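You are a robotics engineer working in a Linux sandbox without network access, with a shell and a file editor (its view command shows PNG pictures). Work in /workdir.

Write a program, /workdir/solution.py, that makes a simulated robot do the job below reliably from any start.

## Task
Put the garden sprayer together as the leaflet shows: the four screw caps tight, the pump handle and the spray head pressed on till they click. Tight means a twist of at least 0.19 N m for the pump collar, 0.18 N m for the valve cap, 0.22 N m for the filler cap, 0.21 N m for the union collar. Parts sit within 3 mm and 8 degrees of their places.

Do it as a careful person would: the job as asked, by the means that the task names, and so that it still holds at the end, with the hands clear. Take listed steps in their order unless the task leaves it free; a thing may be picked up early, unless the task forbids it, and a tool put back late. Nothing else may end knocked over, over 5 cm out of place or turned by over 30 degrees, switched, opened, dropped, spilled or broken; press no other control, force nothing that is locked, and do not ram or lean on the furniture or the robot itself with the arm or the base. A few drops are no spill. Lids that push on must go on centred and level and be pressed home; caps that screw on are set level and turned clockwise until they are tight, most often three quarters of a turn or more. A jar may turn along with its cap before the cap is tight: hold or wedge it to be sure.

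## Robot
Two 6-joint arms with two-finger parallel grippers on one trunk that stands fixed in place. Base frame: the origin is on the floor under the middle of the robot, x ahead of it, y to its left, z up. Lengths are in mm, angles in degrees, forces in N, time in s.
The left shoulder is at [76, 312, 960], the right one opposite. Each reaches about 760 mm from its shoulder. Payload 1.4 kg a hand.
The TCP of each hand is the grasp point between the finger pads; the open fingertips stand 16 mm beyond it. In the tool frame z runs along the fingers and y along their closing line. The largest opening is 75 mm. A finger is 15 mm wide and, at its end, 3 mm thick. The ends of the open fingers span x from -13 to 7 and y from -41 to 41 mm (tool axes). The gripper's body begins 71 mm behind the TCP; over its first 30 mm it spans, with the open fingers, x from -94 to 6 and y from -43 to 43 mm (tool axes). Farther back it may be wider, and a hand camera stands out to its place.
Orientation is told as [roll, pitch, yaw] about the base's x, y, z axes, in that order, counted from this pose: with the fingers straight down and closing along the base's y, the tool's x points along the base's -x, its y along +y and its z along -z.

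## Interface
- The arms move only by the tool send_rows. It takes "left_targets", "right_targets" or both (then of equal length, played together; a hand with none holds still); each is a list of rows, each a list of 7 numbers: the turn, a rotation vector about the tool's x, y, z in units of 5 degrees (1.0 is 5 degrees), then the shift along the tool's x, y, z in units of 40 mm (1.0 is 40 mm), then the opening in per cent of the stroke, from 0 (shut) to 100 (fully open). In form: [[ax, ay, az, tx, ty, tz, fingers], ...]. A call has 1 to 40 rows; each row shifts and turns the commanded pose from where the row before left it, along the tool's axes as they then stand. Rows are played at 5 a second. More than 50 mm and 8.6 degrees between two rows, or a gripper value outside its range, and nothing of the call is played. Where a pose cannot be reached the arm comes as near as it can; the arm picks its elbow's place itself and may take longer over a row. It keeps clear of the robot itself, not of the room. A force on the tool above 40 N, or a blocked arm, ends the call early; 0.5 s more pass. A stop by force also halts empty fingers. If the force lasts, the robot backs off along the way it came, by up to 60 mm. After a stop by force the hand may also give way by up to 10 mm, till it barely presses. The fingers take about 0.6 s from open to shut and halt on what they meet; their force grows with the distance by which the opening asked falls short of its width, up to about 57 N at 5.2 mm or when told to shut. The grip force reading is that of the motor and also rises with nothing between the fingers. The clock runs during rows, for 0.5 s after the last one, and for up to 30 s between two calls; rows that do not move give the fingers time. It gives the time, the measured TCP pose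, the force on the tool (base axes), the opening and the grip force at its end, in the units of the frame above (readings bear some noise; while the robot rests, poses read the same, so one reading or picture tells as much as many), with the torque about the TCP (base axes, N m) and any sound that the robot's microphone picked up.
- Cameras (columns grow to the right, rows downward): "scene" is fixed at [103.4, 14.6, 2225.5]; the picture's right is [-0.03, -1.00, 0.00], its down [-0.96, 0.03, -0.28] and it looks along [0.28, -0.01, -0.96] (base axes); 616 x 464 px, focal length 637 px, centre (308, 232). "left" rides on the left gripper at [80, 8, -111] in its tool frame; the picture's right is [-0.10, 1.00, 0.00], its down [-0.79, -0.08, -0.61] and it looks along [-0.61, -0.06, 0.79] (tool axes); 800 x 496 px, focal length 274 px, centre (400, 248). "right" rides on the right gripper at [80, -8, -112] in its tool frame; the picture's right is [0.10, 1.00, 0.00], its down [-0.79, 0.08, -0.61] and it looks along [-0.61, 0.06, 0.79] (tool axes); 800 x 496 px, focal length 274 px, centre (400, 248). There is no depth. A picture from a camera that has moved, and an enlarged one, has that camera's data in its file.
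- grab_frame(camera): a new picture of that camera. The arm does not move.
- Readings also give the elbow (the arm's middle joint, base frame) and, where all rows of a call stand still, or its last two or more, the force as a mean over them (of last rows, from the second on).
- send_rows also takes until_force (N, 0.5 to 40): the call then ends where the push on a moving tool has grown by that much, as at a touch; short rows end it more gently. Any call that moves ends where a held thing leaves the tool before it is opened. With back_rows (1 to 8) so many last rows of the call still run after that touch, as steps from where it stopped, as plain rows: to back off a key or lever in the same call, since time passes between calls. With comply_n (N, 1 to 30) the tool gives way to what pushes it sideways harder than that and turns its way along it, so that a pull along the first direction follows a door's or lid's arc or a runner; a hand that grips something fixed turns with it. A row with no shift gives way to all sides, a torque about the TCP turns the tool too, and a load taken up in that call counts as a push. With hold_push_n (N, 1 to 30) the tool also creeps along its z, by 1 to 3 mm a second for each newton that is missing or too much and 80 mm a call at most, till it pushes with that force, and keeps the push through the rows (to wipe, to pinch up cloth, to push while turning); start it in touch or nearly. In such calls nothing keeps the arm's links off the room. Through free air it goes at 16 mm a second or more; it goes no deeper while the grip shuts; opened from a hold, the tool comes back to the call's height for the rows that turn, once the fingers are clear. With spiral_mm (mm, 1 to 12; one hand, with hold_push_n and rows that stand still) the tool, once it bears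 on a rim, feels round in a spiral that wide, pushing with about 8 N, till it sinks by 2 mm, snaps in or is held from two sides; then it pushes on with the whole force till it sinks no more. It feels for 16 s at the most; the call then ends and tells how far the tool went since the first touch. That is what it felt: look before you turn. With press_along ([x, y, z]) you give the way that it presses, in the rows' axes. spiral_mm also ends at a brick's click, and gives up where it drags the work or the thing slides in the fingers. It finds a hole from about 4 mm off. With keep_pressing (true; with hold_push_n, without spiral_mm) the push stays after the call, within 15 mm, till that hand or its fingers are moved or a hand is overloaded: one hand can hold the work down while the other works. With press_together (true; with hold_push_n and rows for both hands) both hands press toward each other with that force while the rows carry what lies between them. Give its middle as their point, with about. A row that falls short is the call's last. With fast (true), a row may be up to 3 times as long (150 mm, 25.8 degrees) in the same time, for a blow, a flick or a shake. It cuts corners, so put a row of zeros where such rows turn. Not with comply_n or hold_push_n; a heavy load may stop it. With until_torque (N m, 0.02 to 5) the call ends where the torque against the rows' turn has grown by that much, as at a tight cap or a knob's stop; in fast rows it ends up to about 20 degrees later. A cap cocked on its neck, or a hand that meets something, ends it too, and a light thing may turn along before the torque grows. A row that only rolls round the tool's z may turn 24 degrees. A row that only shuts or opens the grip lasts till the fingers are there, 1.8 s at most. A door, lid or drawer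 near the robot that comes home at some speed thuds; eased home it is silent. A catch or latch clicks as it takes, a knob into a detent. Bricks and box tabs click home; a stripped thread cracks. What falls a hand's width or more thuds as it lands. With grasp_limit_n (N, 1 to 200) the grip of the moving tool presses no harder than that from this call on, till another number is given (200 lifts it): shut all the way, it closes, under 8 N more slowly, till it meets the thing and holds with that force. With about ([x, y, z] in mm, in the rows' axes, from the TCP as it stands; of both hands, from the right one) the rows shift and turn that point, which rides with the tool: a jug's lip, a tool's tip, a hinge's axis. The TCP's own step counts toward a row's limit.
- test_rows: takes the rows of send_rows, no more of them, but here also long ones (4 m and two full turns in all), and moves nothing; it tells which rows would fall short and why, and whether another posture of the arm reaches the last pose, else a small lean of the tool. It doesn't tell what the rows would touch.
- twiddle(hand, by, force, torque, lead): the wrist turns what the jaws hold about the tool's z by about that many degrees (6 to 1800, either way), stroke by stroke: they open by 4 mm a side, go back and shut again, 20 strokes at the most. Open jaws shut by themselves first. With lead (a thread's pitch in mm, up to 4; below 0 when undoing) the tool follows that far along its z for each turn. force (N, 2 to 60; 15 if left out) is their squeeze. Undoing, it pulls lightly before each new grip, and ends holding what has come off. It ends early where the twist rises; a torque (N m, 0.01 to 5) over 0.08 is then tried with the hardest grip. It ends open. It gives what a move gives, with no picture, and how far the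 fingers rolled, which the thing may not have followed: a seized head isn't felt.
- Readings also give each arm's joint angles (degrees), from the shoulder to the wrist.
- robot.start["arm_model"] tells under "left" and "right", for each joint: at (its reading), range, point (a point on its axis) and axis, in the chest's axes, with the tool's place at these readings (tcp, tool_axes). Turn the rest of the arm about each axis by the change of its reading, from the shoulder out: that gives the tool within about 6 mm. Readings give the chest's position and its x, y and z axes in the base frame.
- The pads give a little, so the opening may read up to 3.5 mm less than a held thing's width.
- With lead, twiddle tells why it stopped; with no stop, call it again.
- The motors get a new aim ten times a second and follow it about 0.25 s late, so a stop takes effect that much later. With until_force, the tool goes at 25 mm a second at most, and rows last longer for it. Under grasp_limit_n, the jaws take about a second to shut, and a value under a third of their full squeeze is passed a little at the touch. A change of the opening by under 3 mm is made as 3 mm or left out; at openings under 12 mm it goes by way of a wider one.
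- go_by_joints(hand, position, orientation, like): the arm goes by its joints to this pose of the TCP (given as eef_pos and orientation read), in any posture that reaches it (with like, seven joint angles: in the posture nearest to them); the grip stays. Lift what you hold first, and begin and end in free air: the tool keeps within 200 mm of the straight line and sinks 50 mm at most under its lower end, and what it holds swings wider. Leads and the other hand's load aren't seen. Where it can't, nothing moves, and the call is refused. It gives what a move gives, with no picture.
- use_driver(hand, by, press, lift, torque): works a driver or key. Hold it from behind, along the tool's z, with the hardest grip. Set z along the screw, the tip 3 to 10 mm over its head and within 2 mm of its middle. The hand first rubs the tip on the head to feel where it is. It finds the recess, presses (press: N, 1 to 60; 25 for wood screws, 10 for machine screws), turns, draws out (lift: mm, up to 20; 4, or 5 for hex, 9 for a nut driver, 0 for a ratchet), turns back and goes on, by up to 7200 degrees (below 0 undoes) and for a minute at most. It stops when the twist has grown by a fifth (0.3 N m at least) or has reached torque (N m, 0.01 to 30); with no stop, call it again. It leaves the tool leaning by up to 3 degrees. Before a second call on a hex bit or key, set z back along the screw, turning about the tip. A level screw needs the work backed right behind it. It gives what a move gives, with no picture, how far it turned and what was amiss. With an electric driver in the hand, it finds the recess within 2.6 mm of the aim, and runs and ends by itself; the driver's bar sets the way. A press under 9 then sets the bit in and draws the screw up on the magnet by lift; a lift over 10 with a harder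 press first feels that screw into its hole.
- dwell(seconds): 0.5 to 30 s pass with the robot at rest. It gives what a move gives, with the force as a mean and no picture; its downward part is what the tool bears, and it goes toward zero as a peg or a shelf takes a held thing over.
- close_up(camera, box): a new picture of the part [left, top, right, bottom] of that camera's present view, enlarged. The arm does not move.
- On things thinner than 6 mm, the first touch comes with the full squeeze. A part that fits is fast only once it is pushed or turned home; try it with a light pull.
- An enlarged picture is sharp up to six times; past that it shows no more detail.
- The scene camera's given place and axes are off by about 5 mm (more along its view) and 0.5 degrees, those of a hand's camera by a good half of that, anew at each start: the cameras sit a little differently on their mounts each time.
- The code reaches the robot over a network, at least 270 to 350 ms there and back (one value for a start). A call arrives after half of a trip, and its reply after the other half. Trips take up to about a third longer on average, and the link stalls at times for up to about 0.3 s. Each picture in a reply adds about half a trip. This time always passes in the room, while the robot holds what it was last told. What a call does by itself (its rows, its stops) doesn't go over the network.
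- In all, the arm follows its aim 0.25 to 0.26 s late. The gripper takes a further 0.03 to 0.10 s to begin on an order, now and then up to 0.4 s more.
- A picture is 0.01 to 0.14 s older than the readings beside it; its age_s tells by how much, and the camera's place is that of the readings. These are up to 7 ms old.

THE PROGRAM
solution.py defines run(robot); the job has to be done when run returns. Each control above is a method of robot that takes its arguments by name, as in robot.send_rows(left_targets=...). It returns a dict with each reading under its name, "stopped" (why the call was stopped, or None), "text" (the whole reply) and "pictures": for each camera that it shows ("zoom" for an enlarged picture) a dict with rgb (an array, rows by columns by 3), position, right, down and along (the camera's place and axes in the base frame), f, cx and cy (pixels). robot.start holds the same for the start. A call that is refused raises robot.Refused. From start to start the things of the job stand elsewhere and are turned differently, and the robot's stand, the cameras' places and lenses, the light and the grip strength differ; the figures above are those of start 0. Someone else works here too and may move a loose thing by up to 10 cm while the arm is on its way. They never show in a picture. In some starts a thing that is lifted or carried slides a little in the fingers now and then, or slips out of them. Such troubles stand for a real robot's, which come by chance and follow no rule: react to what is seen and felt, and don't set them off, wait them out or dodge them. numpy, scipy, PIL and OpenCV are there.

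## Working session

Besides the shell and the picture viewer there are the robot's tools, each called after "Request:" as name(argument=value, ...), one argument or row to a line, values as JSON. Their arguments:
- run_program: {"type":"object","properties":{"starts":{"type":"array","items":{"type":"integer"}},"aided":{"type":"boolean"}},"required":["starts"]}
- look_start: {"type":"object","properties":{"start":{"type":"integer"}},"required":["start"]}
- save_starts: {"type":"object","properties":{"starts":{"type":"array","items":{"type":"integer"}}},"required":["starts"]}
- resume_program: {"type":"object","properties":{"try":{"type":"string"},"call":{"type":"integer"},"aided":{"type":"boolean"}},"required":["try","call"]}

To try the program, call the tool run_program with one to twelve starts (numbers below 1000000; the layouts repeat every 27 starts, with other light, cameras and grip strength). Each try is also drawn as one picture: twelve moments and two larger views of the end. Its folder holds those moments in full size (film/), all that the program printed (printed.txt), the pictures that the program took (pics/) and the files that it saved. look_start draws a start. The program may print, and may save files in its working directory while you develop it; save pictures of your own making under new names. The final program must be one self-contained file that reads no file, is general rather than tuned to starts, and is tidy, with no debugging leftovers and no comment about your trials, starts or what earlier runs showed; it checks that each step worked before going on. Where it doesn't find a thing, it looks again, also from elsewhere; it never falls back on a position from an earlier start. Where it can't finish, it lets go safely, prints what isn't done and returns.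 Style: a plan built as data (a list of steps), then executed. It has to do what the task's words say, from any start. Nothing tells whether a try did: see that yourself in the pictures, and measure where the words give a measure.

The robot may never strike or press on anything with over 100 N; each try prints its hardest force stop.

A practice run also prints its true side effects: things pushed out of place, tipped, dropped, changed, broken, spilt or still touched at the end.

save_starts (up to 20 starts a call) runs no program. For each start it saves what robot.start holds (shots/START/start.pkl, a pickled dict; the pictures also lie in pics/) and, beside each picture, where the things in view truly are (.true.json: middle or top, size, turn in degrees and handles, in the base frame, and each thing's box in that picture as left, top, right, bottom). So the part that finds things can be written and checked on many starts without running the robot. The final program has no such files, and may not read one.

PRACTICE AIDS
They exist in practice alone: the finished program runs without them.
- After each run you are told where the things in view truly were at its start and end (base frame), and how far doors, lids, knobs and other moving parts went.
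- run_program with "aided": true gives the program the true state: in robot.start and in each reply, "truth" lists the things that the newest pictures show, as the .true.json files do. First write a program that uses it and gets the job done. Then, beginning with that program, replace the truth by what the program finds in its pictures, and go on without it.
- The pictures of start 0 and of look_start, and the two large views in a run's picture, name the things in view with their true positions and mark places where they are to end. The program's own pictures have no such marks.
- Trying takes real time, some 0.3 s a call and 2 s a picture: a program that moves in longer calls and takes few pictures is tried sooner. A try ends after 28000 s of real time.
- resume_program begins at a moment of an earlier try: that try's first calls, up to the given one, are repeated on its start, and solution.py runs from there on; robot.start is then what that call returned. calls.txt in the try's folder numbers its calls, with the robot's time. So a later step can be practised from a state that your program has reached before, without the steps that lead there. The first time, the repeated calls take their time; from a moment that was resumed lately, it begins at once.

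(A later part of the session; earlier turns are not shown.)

```bash
cd /workdir; cat src/d_fit.py src/e_calib.py
```

```text
from c_solids import *
import cv2

# --------------------------------------------------------------------------------------
# Fitting things and cameras to the edges in pictures
# --------------------------------------------------------------------------------------


class View:
    """A picture and the best known pose of its camera. Its blinds hide things in it alone."""

    def __init__(self, picture, place, blinds=()):
        self.rgb, self.f = picture["rgb"], picture["f"]
        self.middle = np.array([picture["cx"], picture["cy"]])
        self.size = np.array(self.rgb.shape[1::-1])
        self.pose, self.blinds, self.blurred = place, list(blinds), {}

    @property
    def eye(self):
        return self.pose[:3, 3]

    def project(self, points):
        p = apply(inv(self.pose), points)
        return self.middle + self.f * p[..., :2] / np.maximum(p[..., 2:], 1e-3), p[..., 2]

    def rays(self, pixels):
        flat = (np.asarray(pixels, float) - self.middle) / self.f
        return np.concatenate([flat, np.ones(flat.shape[:-1] + (1,))], -1) @ self.pose[:3, :3].T

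    def shows(self, pixels, border=3):
        return np.all((pixels > border) & (pixels < self.size - border), axis=-1)

    def smooth(self, sigma):
        sigma = float(0.8 * 1.5 ** np.round(np.log(max(sigma, 0.8) / 0.8) / np.log(1.5)))
        if sigma not in self.blurred:
            self.blurred = {sigma: cv2.GaussianBlur(self.rgb.astype(np.float32), (0, 0), sigma)}
        return self.blurred[sigma]


def sample(image, pixels):
    """Image values at an array of pixel positions."""
    flat = pixels.reshape(-1, 2).astype(np.float32) - 0.5
    padded = np.pad(flat, ((0, -len(flat) % 512 or 512), (0, 0))).reshape(-1, 512, 2)
    values = cv2.remap(image, padded, None, cv2.INTER_LINEAR, borderMode=cv2.BORDER_REPLICATE)
    return values.reshape(-1, *image.shape[2:])[:len(flat)].reshape(pixels.shape[:-1] + image.shape[2:])


class Edges:
    """The edge samples of a thing that a view shows."""

    def __init__(self, view, thing, others, step=7.0, most=500):
        centre = apply(thing.pose, np.mean([s.centre for s in thing.solids], axis=0))
        spacing = step * max(np.linalg.norm(centre - view.eye), 80.0) / view.f
        points, along, normals, kinds = thing.edges(view.eye, max(spacing, 0.8))
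        pixels, depth = view.project(points)
        keep = np.nonzero(view.shows(pixels) & (depth > 30))[0]
        keep = keep[::1 + len(keep) // (2 * most)]
        for other in [thing] + [t for t in list(others) + view.blinds if t is not thing]:
            lift = 0.08 if other is thing else 0.3
            keep = keep[~other.hides(view.eye, points[keep] + lift * normals[keep])]
        self.view, self.thing = view, thing
        self.points, self.kinds = points[keep], kinds[keep]
        self.pixels, self.depth = pixels[keep], depth[keep]
        self.along = unit(view.project(self.points + 0.1 * along[keep])[0] - self.pixels)
        across = self.along[:, ::-1] * [1, -1]
        outward = view.project(self.points + 0.1 * normals[keep])[0] - self.pixels
        self.across = across * np.where(np.sum(across * outward, 1) < 0, -1, 1)[:, None]

    def __len__(self):
        return len(self.points)

    def slopes(self):
        """Pixels that each sample moves across its edge per unit of a twist (shift, turn)."""
        flat = (self.pixels - self.view.middle) / self.view.f
        local = np.column_stack([self.across, -np.sum(self.across * flat, 1)])
        pull = (local * (self.view.f / self.depth)[:, None]) @ self.view.pose[:3, :3].T
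        return np.hstack([pull, np.cross(self.points, pull)])

    def peaks(self, reach, count=5):
        """Offsets in pixels and strengths (0 to 1) of the picture's edges across each sample."""
        step = max(1.0, reach / 30)
        offsets = np.arange(-np.ceil(reach / step) - 5, np.ceil(reach / step) + 6) * step
        image = self.view.smooth(0.7 * step)
        line = self.pixels[:, None] + offsets[:, None] * self.across[:, None]
        ahead, behind = (sample(image, line + side * 2 * step * self.along[:, None]) for side in (1, -1))
        colours = (ahead + behind + sample(image, line)) / 3
        change = np.linalg.norm(colours[:, 4:-2] - colours[:, 2:-4], axis=2)
        aslant = np.linalg.norm(ahead - behind, axis=2)[:, 3:-3]
        grey = colours.mean(2)
        dip = np.minimum(grey[:, 6:], grey[:, :-6]) - grey[:, 3:-3]
        valley = (grey[:, 6:] + grey[:, :-6]) / 2 - grey[:, 3:-3]
        printed = (self.kinds == PRINTED)[:, None]
        response = np.where(printed, valley, change)
        contrast = np.where(printed, 2 * dip, change - 0.6 * aslant) / (grey[:, 3:-3] + 25)
        left, mid, right = response[:, :-2], response[:, 1:-1], response[:, 2:]
        strength = np.maximum(contrast[:, 1:-1] - 0.02, 0)
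        strength = strength / (strength + 0.15) * ((mid >= left) & (mid > right))
        strength = strength * self.view.shows(line[:, 4:-4], 2)
        where = offsets[4:-4] + step * 0.5 * (left - right) / np.minimum(left - 2 * mid + right, -1e-6)
        best = np.argsort(-strength, axis=1)[:, :count]
        return np.take_along_axis(where, best, 1), np.take_along_axis(strength, best, 1), step


def twists(centre, shift, turn, axes=None):
    """The ways a body may be off, one standard deviation each: mm along and degrees about axes."""
    axes = np.eye(3) if axes is None else axes[:3, :3]
    shifts = (axes * shift).T
    turns = (axes * np.radians(turn)).T
    ways = np.vstack([np.hstack([shifts, 0 * shifts]), np.hstack([np.cross(centre, turns), turns])])
    return ways[np.abs(ways).sum(1) > 0].T


def twisted(T, twist):
    """A pose moved by a twist, which is small where the pose stands."""
    shift = twist[:3] + np.cross(twist[3:], T[:3, 3])
    return pose(T[:3, 3] + shift, rot(twist[3:]) @ T[:3, :3])


class Fit:
    """Moves views and things till the things' edges lie on those in the pictures.

    Each freedom is a list of views and things that move together, and their twists. The fit
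    looks for edges within each of the reaches (mm) in turn.
    """

    def __init__(self, views, things, freedoms, reaches=(3.0, 1.2), others=(), step=7.0):
        self.views, self.things, self.step = views, things, step
        self.hiding = list(things) + list(others)
        self.ways, start = {}, 0
        count = sum(ways.shape[1] for _, ways in freedoms)
        for members, ways in freedoms:
            for member in members:
                self.ways.setdefault(member, np.zeros((6, count)))[:, start:start + ways.shape[1]] = ways
            start += ways.shape[1]
        self.moved, self.spread = np.zeros(count), np.eye(count)
        self.groups, self.hits = [], []
        for turn, reach in enumerate(reaches):
            self.settle(reach, search=turn == 0)

    def settle(self, reach, search):
        still = np.zeros((6, len(self.moved)))
        groups = [Edges(v, t, self.hiding, self.step) for v in self.views for t in self.things if t.crisp]
        self.groups = [g for g in groups if len(g)]
        if not self.groups:
            return
        columns = []
        for g in self.groups:
            scale = g.view.f / g.depth
            span = max(reach * np.median(scale), 3.0)
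            where, strength, step = g.peaks(span)
            slopes = g.slopes() @ (self.ways.get(g.thing, still) - self.ways.get(g.view, still))
            trust = np.where(g.kinds == CREASE, 0.5, 1.0) / np.sqrt(1 + len(g) / 40)
            columns.append((where, strength, slopes, np.full(len(g), span),
                            np.hypot(0.6 * step, 0.15 * scale), trust))
        where, strength, slopes, span, noise, trust = (np.concatenate(c) for c in zip(*columns))

        def merit(moves, width):
            miss = (where[None] - (moves @ slopes.T)[..., None]) / width[:, None]
            found = (strength * np.exp(-0.5 * miss ** 2)).max(2)
            return found @ trust - 0.15 * np.sum((moves + self.moved) ** 2, 1)

        def climb(move, widths):
            for width in widths:
                miss = where - (slopes @ move)[:, None]
                pull = strength ** 2 * np.exp(-0.5 * (miss / width[:, None]) ** 2)
                total = pull.sum(1)
                weight = trust * total / (total + 0.04) / width ** 2
                normal = (slopes.T * weight) @ slopes + np.eye(len(move))
                offset = (pull * miss).sum(1) / (total + 1e-12)
                move = move + np.linalg.solve(normal, slopes.T @ (weight * offset) - move - self.moved)
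            return move, normal

        starts = np.zeros((1, len(self.moved)))
        if search:
            guesses = np.random.default_rng(0).normal(size=(240, len(self.moved))) * 1.2
            scores = np.concatenate([merit(g, np.maximum(span / 5, noise)) for g in np.split(guesses, 8)])
            starts = np.vstack([starts, guesses[np.argsort(-scores)[:5]]])
        widths = [np.maximum(span * share, noise) for share in (.35, .3, .25, .2, .15, .1, .07, .05, 0, 0)]
        climbs = [climb(start, widths) for start in starts]
        move, normal = climbs[int(np.argmax(merit(np.array([c[0] for c in climbs]), 1.5 * noise)))]
        self.moved += move
        self.spread = np.linalg.inv(normal)
        for member, ways in self.ways.items():
            member.pose = twisted(member.pose, ways @ move)
        miss = (where - (slopes @ move)[:, None]) / noise[:, None]
        hits = ((strength > 0.2) & (np.abs(miss) < 2.2)).any(1)
        self.hits = np.split(hits, np.cumsum([len(g) for g in self.groups])[:-1])

    def support(self, thing=None, view=None):
        """The share of outline samples that met an edge, and how many were in view."""
        hits = [h[g.kinds != CREASE] for g, h in zip(self.groups, self.hits)
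                if thing in (None, g.thing) and view in (None, g.view)]
        hits = np.concatenate(hits) if hits else np.zeros(0)
        return (float(hits.mean()) if len(hits) else 0.0), len(hits)

    def doubt(self, member, centre):
        """Covariance of the shift of a point of a member, and of its turn."""
        ways = self.ways[member]
        ways = np.vstack([ways[:3] + np.cross(ways[3:].T, centre).T, ways[3:]])
        return ways @ self.spread @ ways.T

    def knowledge(self, member):
        """The inverse covariance, from the pictures alone, of a member that is free in all ways."""
        ways = self.ways[member]
        used = np.abs(ways).sum(0) > 0
        ways = np.vstack([ways[:3] + np.cross(ways[3:].T, member.pose[:3, 3]).T, ways[3:]])[:, used]
        back = np.linalg.inv(ways)
        return back.T @ (np.linalg.inv(self.spread[np.ix_(used, used)]) - np.eye(6)) @ back


def likeness(view, edges, moves, blur):
    """How well the edges lie on the picture's after each of an array of rigid moves."""
    image = view.smooth(blur)
    scale = 2.5 * blur / (image.mean(2) + 25)
    dx, dy = (cv2.Sobel(image, -1, *order, ksize=1) / 2 for order in ((1, 0), (0, 1)))
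    xx, yy, xy = (dx * dx).sum(2), (dy * dy).sum(2), (dx * dy).sum(2)
    size = np.sqrt(xx + yy) + 1e-6
    strength = size * scale / (size * scale + 0.15)
    field = np.dstack([xx - yy, 2 * xy]) * (strength / size ** 2)[..., None]
    points, across = (np.concatenate([getattr(e, name) for e in edges]) for name in ("points", "across"))
    doubled = np.column_stack([across[:, 0] ** 2 - across[:, 1] ** 2, 2 * across[:, 0] * across[:, 1]])
    scores = []
    for batch in np.array_split(moves, 1 + len(moves) * len(points) // 200000):
        pixels = view.project(points @ np.swapaxes(batch[:, :3, :3], 1, 2) + batch[:, None, :3, 3])[0]
        found = np.sum(sample(field.astype(np.float32), pixels) * doubled, 2)
        scores.append(np.mean(found * view.shows(pixels), 1))
    return np.concatenate(scores)


def moves_of(twists_, centre):
    """Rigid moves for an array of twists that are small at the centre."""
    moves = np.tile(np.eye(4), (len(twists_), 1, 1))
    moves[:, :3, :3] = rot(twists_[:, 3:])
    moves[:, :3, 3] = centre + twists_[:, :3] + np.cross(twists_[:, 3:], centre) - moves[:, :3, :3] @ centre
    return moves
from d_fit import *

# --------------------------------------------------------------------------------------
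# Where an arm truly is. The bench's frame has the base's axes and its origin under the tank.
# --------------------------------------------------------------------------------------


def twist_between(A, B):
    """The twist that takes pose A to B, as a shift of its origin and a turn."""
    return np.concatenate([B[..., :3, 3] - A[..., :3, 3],
                           rotvec(B[..., :3, :3] @ np.swapaxes(A[..., :3, :3], -1, -2))], -1)


def about_origin(point):
    """Turns a shift of the point and a turn about it into a twist."""
    change = np.eye(6)
    change[:3, 3:] = np.cross(point, np.eye(3)).T
    return change


class Calibration:
    """An arm's joint offsets, its place at the bench and its camera's place on the hand.

    They are learnt from the pictures in which the bench has been found.
    """

    SPREAD = np.array([0.8, 0.8, 1.0, 4.0, 2.0, 2.0] + [16.0, 14.0, 8.0] + [2.0, 2.0, 3.5] + [0.3] * 3)
    SCATTER = np.array([0.6] * 3 + [np.radians(0.12)] * 3)

    def __init__(self, chain, mount, bench):
        self.chain, self.given_mount, self.bench = chain, mount, np.asarray(bench, float)
        self.values, self.spread = np.zeros(15), np.diag(self.SPREAD ** 2)
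        self.sights, self.mount_sights = [], []

    def mount(self, values=None):
        values = self.values if values is None else values
        return self.given_mount @ pose(values[9:12], rot(np.radians(values[12:])))

    def true_tool(self, angles, values=None):
        values = self.values if values is None else values
        return shifted(self.chain.tool(angles + values[:6]), values[6:9] - self.bench)

    def camera(self, angles, values=None):
        return self.true_tool(angles, values) @ self.mount(values)

    def postures(self, tools):
        """The angles that the motors read at true tool poses, and the slack that is left."""
        angles, spare = self.chain.solve(shifted(tools, self.bench - self.values[6:9]))
        angles = angles - self.values[:6]
        limits = self.chain.limits
        room = np.minimum(angles - limits[:, 0], limits[:, 1] - angles).min(axis=1)
        return angles, np.minimum(room, spare)

    def linearised(self, place):
        now = place(self.values)
        return now, np.stack([twist_between(now, place(self.values + 0.01 * way)) / 0.01
                              for way in np.eye(15)], -1)

    def doubt(self, angles):
        """The ways in which the camera may be off at a posture."""
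        now, slopes = self.linearised(lambda values: self.camera(angles, values))
        spread = slopes @ self.spread @ slopes.T + np.diag(self.SCATTER ** 2)
        return about_origin(now[:3, 3]) @ np.linalg.cholesky(spread)

    def learn(self, angles, camera, knowledge):
        """Takes in a camera's pose, known by the given inverse covariance."""
        knowledge = np.linalg.solve(np.eye(6) + knowledge * self.SCATTER ** 2, knowledge)
        self.sights.append((angles, camera, knowledge))
        self.update()

    def learn_mount(self, mount, knowledge):
        self.mount_sights.append((mount, knowledge))
        self.update()

    def update(self):
        for _ in range(3):
            normal, pull = np.diag(self.SPREAD ** -2.0), -self.values / self.SPREAD ** 2
            terms = [(*self.linearised(self.mount), *sight) for sight in self.mount_sights]
            if self.sights:
                angles, cameras, knowledge = (np.array(column) for column in zip(*self.sights))
                terms += zip(*self.linearised(lambda v: self.camera(angles, v)), cameras, knowledge)
            for now, slopes, seen, knowledge in terms:
                miss = twist_between(now, seen)
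                knowledge = knowledge / (1 + max(0.0, miss @ knowledge @ miss - 15) / 30)
                normal += slopes.T @ knowledge @ slopes
                pull += slopes.T @ knowledge @ miss
            self.spread = np.linalg.inv(normal)
            self.values = self.values + self.spread @ pull
```

```bash
cd /workdir; cat src/f_shapes.py src/g_arm.py
```

```text
from e_calib import *

# --------------------------------------------------------------------------------------
# The bench, in its own frame
# --------------------------------------------------------------------------------------

TABLE, BOARD, TANK_TOP = 750.0, 762.0, 837.7
BOARD_X, BOARD_Y = (-214.6, 300.0), (-319.7, 319.7)
NECKS = {"pump": (0.0, 0.0), "valve": (42.0, 76.0), "filler": (-30.0, 76.0), "union": (0.0, -76.0)}


def block(xs, ys, zs, rounding=0.0):
    return Hull(box(xs, ys, zs, rounding))


def post(x, y, radius, low, high):
    return Lathe([(0, low), (radius, low), (radius, high), (0, high)], pose([x, y, 0]))


def bored_block(xs, ys, top, holes):
    """A block on the board that stands for one with holes, given as (x, y, radius)."""
    rims = [[(x + r * np.cos(a), y + r * np.sin(a), top) for a in (turn, turn + np.pi / 8)]
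            for x, y, r in holes for turn in np.arange(16) * np.pi / 8]
    return [block(xs, ys, (BOARD, top)), Lines(rims, UP, CREASE)]


def neck(name, radius, top, inside):
    outline = [(inside[-1][0], 832), (radius, 832), (radius, top - 1.2), (radius - 1.2, top)]
    return Lathe(outline + [(r, top - depth) for r, depth in inside], pose([*NECKS[name], 0]))


def make_bench():
    lean = np.radians(30.0)
    sheet = pose([104.5, -0.25, 766.1], np.column_stack(
        [[0, -1, 0], [np.sin(lean), 0, np.cos(lean)], [-np.cos(lean), 0, np.sin(lean)]]))
    rows = (8.7, 95.6, 183.4, 270.5)
    frames = ([[(u, rows[0], 0), (u, rows[3], 0)] for u in (-201, -101, 201)]
              + [[(u, rows[1], 0), (u, rows[3], 0)] for u in (0, 101)]
              + [[(50.5, rows[0], 0), (50.5, rows[1], 0)]]
              + [[(-201, v, 0), (201, v, 0)] for v in rows])
    prop = [(x, y, z) for y in (-205, 205) for x, z in ((112, BOARD), (330, BOARD), (256, 1022))]
    return [
        Thing("tank", [block((-70, 70), (-105, 105), (BOARD, TANK_TOP), 9.0)]),
        Thing("necks", [neck("pump", 23.3, 855, [(21, 0), (21, 3), (16.85, 3)]),
                        neck("valve", 11.5, 855, [(9.2, 0), (8.1, 1.1)]),
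                        neck("filler", 17.5, 853, [(15, 0), (13.8, 1.2)]),
                        neck("union", 11.5, 855, [(7.05, 0), (5.55, 1.5)])]),
        Thing("leaflet", [block((-210.1, 210.1), (1.6, 301.6), (-0.5, 0)), Lines(frames, UP, PRINTED)], sheet),
        Thing("stands", bored_block((32.2, 87.8), (171, 292.7), 779.9, [(60, 195, 13.3), (60, 265, 17)])
              + [block((42.4, 77.6), (-266.8, -173.6), (BOARD, 771.5)),
                 block((47.4, 72.6), (-202.6, -177.6), (771.5, 796))]),
        Thing("cleats", [block((-84.8, -71), (-69.7, 69.7), (BOARD, 785.6))]
              + [block((-39.8, 39.8), (side * 106, side * 120), (BOARD, 785.6)) for side in (1, -1)]),
        Thing("pegs", [block((-165, -135), (93, 123), (BOARD, 772)),
                       post(-149.6, 58.5, 3, BOARD, 773), post(-47, -205, 3, BOARD, 773)], crisp=False),
        Thing("board", [block(BOARD_X, BOARD_Y, (TABLE, BOARD))]),
        Thing("table", [block((-400, 500), (-900, 900), (600, TABLE))], crisp=False),
        Thing("prop", [Hull(prop)], crisp=False),
    ]


def make_surroundings(bench):
    """Room to keep out of: the robot's stand, and what lies on the tables beside the board."""
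    return Thing("surroundings", [block((-400 - bench[0], 170 - bench[0]), (-900, 900), (0, 905)),
                                  block((-400, 500), (500, 900), (TABLE, 830)),
                                  block((-400, 500), (-900, -500), (TABLE, 800)),
                                  block((0, 500), (-900, -520), (TABLE, 1080))], crisp=False)


# --------------------------------------------------------------------------------------
# The sprayer's parts. Each has its origin at its foot and its z up, as it is when fitted.
# --------------------------------------------------------------------------------------


def cap_outline(radius, height, inner, hole, chamfer=1.2):
    return [(inner, 0), (radius, 0), (radius, height - chamfer), (radius - chamfer, height),
            (hole, height), (hole, height - 4), (inner, height - 4)]


OUTLINES = {
    "sieve": [(0, 0), (11.1, 0), (13.1, 2), (13.1, 34.3), (17.1, 34.3), (17.1, 43), (10.2, 43), (10.2, 4), (0, 4)],
    "seal": [(16.9, 0), (20.3, 0), (20.3, 12), (16.9, 12)],
    "pin": [(0, 0), (7.5, 0), (7.5, 6), (3, 6), (3, 47.1), (2.1, 48), (0, 48)],
    "dip tube": [(0, 0), (4, 0), (5, 1), (5, 86.8), (11, 86.8), (11, 99), (7.6, 99), (6.4, 97.8), (6.4, 88), (0, 88)],
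    "spring": [(4.3, 0), (6.2, 0), (6.2, 19.7), (4.3, 19.7)],
    "barrel": [(0, 0), (14, 0), (16.2, 2.2), (16.2, 84.2), (22.9, 84.2), (22.9, 92.8), (14.4, 92.8), (13, 91.4),
               (13, 5), (0, 5)],
    "riser": [(0, 0), (5, 0), (6, 1), (6, 10.2), (10.6, 10.2), (10.6, 13.2), (9.8, 14), (5.5, 14), (5.5, 61),
              (4.3, 62.2), (0, 62.2)],
    "rod": [(0, 0), (11.3, 0), (12.4, 1.1), (12.4, 10), (4.9, 10), (4.9, 139), (3.9, 140), (0, 140)],
    "bush": [(5.4, 0), (12.45, 0), (12.45, 8.3), (18.9, 8.3), (18.9, 17), (5.4, 17)],
    "filler cap": cap_outline(21.95, 24.1, 18.2, 0, 1.4),
    "valve cap": cap_outline(15.9, 26.1, 12.2, 3.5, 1.0),
    "union collar": cap_outline(16.45, 32.4, 12.2, 6.2, 1.0),
    "pump collar": cap_outline(28.85, 43, 24.2, 7.4),
    "handle": [(0, 18), (5.2, 18), (5.2, 1.5), (6.7, 0), (11.95, 0), (11.95, 16.8), (19.6, 16.8), (21.95, 19.1),
               (21.95, 26.1), (17.95, 30.1), (0, 30.1)],
    "head": [(0, 20), (5.8, 20), (5.8, 1.5), (7.3, 0), (13, 0), (13, 39), (10, 42.1), (0, 42.1)],
}
NOZZLE = [(0, 8), (6.05, 8), (6.05, 50.2), (7.9, 50.2), (7.9, 61.1), (5, 64.1), (0, 64.1)]
NOZZLE_PLACE = axis_pose([0, 0, 29.1], [1, 0, 0])


class Part(Thing):
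    """A part of the sprayer. Its state is "lost", "loose", "held" or "fitted"."""

    def __init__(self, name):
        solids = [Lathe(OUTLINES[name])]
        self.round = name != "head"
        super().__init__(name, solids if self.round else solids + [Lathe(NOZZLE, NOZZLE_PLACE)])
        self.state, self.known = "lost", False
        self.height, self.radius = solids[0].high, solids[0].radius
        self.skin = np.concatenate([solid.surface(4.0) for solid in self.solids])
        self.middle = (self.skin.min(0) + self.skin.max(0)) / 2
        self.size = np.linalg.norm(self.skin - self.middle, axis=1).max()

    @property
    def centre(self):
        return apply(self.pose, self.middle)

    @property
    def axis(self):
        return self.pose[:3, 2]


# --------------------------------------------------------------------------------------
# The hand, in the tool's frame
# --------------------------------------------------------------------------------------

STROKE = 75.0


def finger_section(z):
    """The back and front x of a finger at a height, and its inner and outer y from the pad."""
    back = np.interp(-z, [-16, -13, 20, 38, 50, 66], [-6, -7, -40, -62, -88, -96])
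    return back, 8.0, max(0.0, -z / 25), np.interp(-z, [-16, 15, 56], [2.8, 6.5, 24.5])


def finger_balls():
    balls = []
    for z in (14.6, 11, 7, 2, -4, -11, -19, -28, -39, -52):
        back, front, inner, outer = finger_section(z)
        radius = (outer - inner) / 2
        count = 2 + int((front - back - 2 * radius) / max(4.5, 1.5 * radius))
        balls += [(x, inner + radius, z, radius) for x in np.linspace(back + radius, front - radius, count)]
    return np.array(balls + [(x, 14, -65, 11) for x in (-86, -65, -44, -23, -2)])


FINGER_BALLS = finger_balls()
PALM_BALLS = np.array([(x, y, -79, 14) for x in np.linspace(-84, -4, 5) for y in np.linspace(-31, 31, 4)]
                      + [(-44, 0, z, 32) for z in (-108, -135, -162, -188)] + [(-84, 0, -100, 22)]
                      + [(x, 0, -124, 12) for x in (0, 20, 40, 60)] + [(85, 0, -122, 25)], float)


def hand_balls(opening):
    """Balls (x, y, z, radius) that fill the hand."""
    finger = FINGER_BALLS + [0, opening / 2, 0, 0]
    return np.vstack([finger, finger * [1, -1, 1, 1], PALM_BALLS])


def hand_solids(opening):
    def piece(side, heights):
        return Hull([(x, side * (opening / 2 + y), z) for z in heights
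                     for x in finger_section(z)[:2] for y in finger_section(z)[2:]])
    return ([piece(side, heights) for side in (1, -1) for heights in ((13.5, -15), (-15, -38), (-38, -56, -72))]
            + [block((-96, 9), (-44, 44), (-90, -65)), post(-44, 0, 31, -200, -88), block((0, 100), (-18, 18), (-140, -116))])


def finger_outline(opening):
    """The fingers' edges that the hand's own camera sees against the background."""
    lines = [[(7.7, 2.15, 9.8), (8.4, 5.97, -14.2)], [(8.5, 9.23, -23.2), (9.7, 20.73, -53.2)],
             [(6.7, 0.2, 12.8), (6.7, 2.0, 12.8)]]
    if opening > 50:
        lines.append([(-8.3, -0.33, 9.8), (-45.3, 2.49, -26.2)])
    lines = np.array(lines) + [0, opening / 2, 0]
    return Thing("fingers", [Lines(np.vstack([lines, lines * [1, -1, 1]]), [1, 0, 0], OUTLINE)])
from f_shapes import *

# --------------------------------------------------------------------------------------
# One arm: its readings, its rows and its camera
# --------------------------------------------------------------------------------------


class Trouble(Exception):
    """A step did not go as it should."""


def camera_pose(picture):
    axes = np.column_stack([picture["right"], picture["down"], picture["along"]])
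    return pose(picture["position"], Rotation.from_matrix(axes).as_matrix())


class Arm:
    """Poses given to an arm and told by it are true ones, in the bench's frame.

    Friction keeps each joint short of its aim by a band, on the side that it came from. The
    arm follows on which side that is, and aims beyond the posture that is wanted.
    """

    BANDS = np.array([0.15, 0.3, 0.5, 0.8, 0.55, 0.55])

    def __init__(self, robot, side, bench):
        self.robot, self.side = robot, side
        start = robot.start
        self.chain = Chain(start["arm_model"][side], np.array(start["chest position"], float))
        self.read(start)
        self.first_picture = start["pictures"][side]
        self.mount = inv(self.told) @ camera_pose(self.first_picture)
        self.calibration = Calibration(self.chain, self.mount, bench)
        self.aim, self.sense = self.angles.copy(), np.zeros(6)
        self.asked = STROKE
        self.load, self.in_hand = None, np.eye(4)
        self.nudge = np.eye(4)

    def read(self, reply):
        def mine(name):
            return np.array(reply[f"{self.side}_{name}"], float)
        turn = Rotation.from_euler("xyz", mine("orientation"), degrees=True).as_matrix()
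        self.told = pose(mine("eef_pos"), turn @ TOOL_DOWN)
        self.angles = self.chain.angles(self.told)
        self.opening = float(mine("gripper_width"))
        self.force, self.moment = mine("contact_force"), mine("moment")

    # ---- where it is

    def tools(self, angles):
        return self.nudge @ self.calibration.camera(angles) @ inv(self.mount)

    @property
    def tool(self):
        return self.tools(self.angles)

    @property
    def camera(self):
        return self.tool @ self.mount

    def postures(self, tools):
        """Angles for an array of tool poses, and how far each is from the arm's limits."""
        flanges = inv(self.nudge) @ np.asarray(tools) @ self.mount @ inv(self.calibration.mount())
        return self.calibration.postures(flanges)

    def posture(self, tool):
        return self.postures(tool[None])[0][0]

    def locate(self, camera):
        """Takes the camera's pose as seen, for the moves near the present posture."""
        self.nudge = camera @ inv(self.calibration.camera(self.angles))

    def link_balls(self, angles):
        """Balls that fill the links, for an array of postures."""
        joints = self.chain.frames(angles + self.calibration.values[:6])[0]
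        joints = joints + self.calibration.values[6:9] - self.calibration.bench
        balls = [np.concatenate([joints[:, link] + share * (joints[:, link + 1] - joints[:, link]),
                                 np.full((len(joints), 1), radius)], 1)
                 for link, shares, radius in ((1, (0.3, 0.55, 0.8), 55), (2, np.linspace(0, 1, 7), 46), (3, (0.5,), 42))
                 for share in shares]
        return np.stack(balls, 1)

    def balls(self, angles, opening):
        """Balls that fill the hand and the links, for an array of postures."""
        hand, tools = hand_balls(opening), self.tools(angles)
        centres = hand[:, :3] @ np.swapaxes(tools[:, :3, :3], 1, 2) + tools[:, None, :3, 3]
        hands = np.concatenate([centres, np.broadcast_to(hand[:, 3:], centres.shape[:2] + (1,))], 2)
        return np.concatenate([hands, self.link_balls(angles)], 1)

    def blinds(self, angles=None, opening=None):
        """The hand and the links, as things that hide others."""
        angles = self.angles if angles is None else angles
        links = self.link_balls(angles[None])[0, :, :3]
        tubes = [Lathe([(0, -35), (38, -35), (38, length + 35), (0, length + 35)], axis_pose(a, b - a))
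                 for a, b in ((links[0], links[3]), (links[3], links[9]), (links[9], links[10]))
                 for length in [np.linalg.norm(b - a)]]
        solids = hand_solids(self.opening if opening is None else opening)
        return [Thing("hand", solids, self.tools(angles), crisp=False), Thing("links", tubes, crisp=False)]

    # ---- moving

    def rows(self, postures, openings):
        """Rows that take the joints through the postures, none of them too long."""
        aims, shares = [self.aim], []
        lag, now = self.aim - self.angles - self.BANDS * self.sense, self.angles
        for wanted, opening in zip(postures, openings):
            moved = np.abs(wanted - now) > 0.04
            self.sense = np.where(moved, np.sign(wanted - now), self.sense)
            now = np.where(moved, wanted, now)
            aim = now + lag + self.BANDS * self.sense
            distance, turn = gap(*self.chain.tool(np.array([aims[-1], aim])))
            count = 1 + int(max(distance / 42, turn / 7.5))
            aims += list(np.linspace(aims[-1], aim, count + 1)[1:])
            shares += [100 * np.clip(opening / STROKE, 0, 1)] * count
        tools = self.chain.tool(np.array(aims))
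        steps = np.linalg.inv(tools[:-1]) @ tools[1:]
        self.aim = aims[-1]
        return np.column_stack([np.degrees(rotvec(steps[:, :3, :3])) / 5, steps[:, :3, 3] / 40, shares]).tolist()

    def play(self, postures, openings=None, **options):
        """Moves through the postures. Tells why it was stopped, if it was."""
        openings = [self.asked] * len(postures) if openings is None else openings
        rows, self.asked = self.rows(postures, openings), openings[-1]
        self.heard = ""
        while rows:
            reply = self.robot.send_rows(**{self.side + "_targets": rows[:40]}, **options)
            rows = rows[40:]
            self.read(reply)
            self.heard += reply["text"]
            if self.load:
                self.load.pose = self.tool @ self.in_hand
            if reply["stopped"]:
                self.aim, self.sense = self.angles.copy(), np.zeros(6)
                return reply["stopped"]
        return None

    def line(self, tool, pace, start=None):
        """Postures along the straight line to a tool pose, pace mm apart at the most."""
        start = self.tool if start is None else start
        distance, turn = gap(start, tool)
        count = 1 + int(max(distance / pace, turn / min(6.0, pace / 2)))
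        postures, slack = self.postures([blend(start, tool, (i + 1) / count) for i in range(count)])
        if slack.min() < -0.5:
            raise Trouble(f"the {self.side} arm can't reach that far")
        return list(postures)

    def slide(self, tool, pace=10.0, **options):
        postures = self.line(tool, pace)
        return self.play(postures + postures[-1:], **options)

    def settle(self, tool, within=0.35):
        """Makes small moves till the readings tell that the tool is at the pose."""
        for _ in range(3):
            distance, turn = gap(self.tool, tool)
            if distance < within and turn < within:
                return
            self.slide(tool, 4.0)

    def grip(self, opening, **options):
        return self.play([self.angles] * 2, [opening] * 2, **options)

    # ---- looking

    def look(self, point=None, field=None, others=()):
        """A view: the whole picture, or one that shows field mm (its height) round a point."""
        if point is None:
            picture = self.robot.grab_frame(camera=self.side)["pictures"][self.side]
        else:
            whole = View(self.first_picture, self.camera)
            middle, depth = whole.project(point)
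            size = whole.size * np.clip(field * whole.f / depth / whole.size[1], 1 / 6, 1)
            corner = np.clip(middle - size / 2, 0, whole.size - size)
            frame = [int(v) for v in (*corner, *(corner + size))]
            picture = self.robot.close_up(camera=self.side, box=frame)["pictures"]["zoom"]
        return View(picture, self.camera, self.blinds() + list(others))
```

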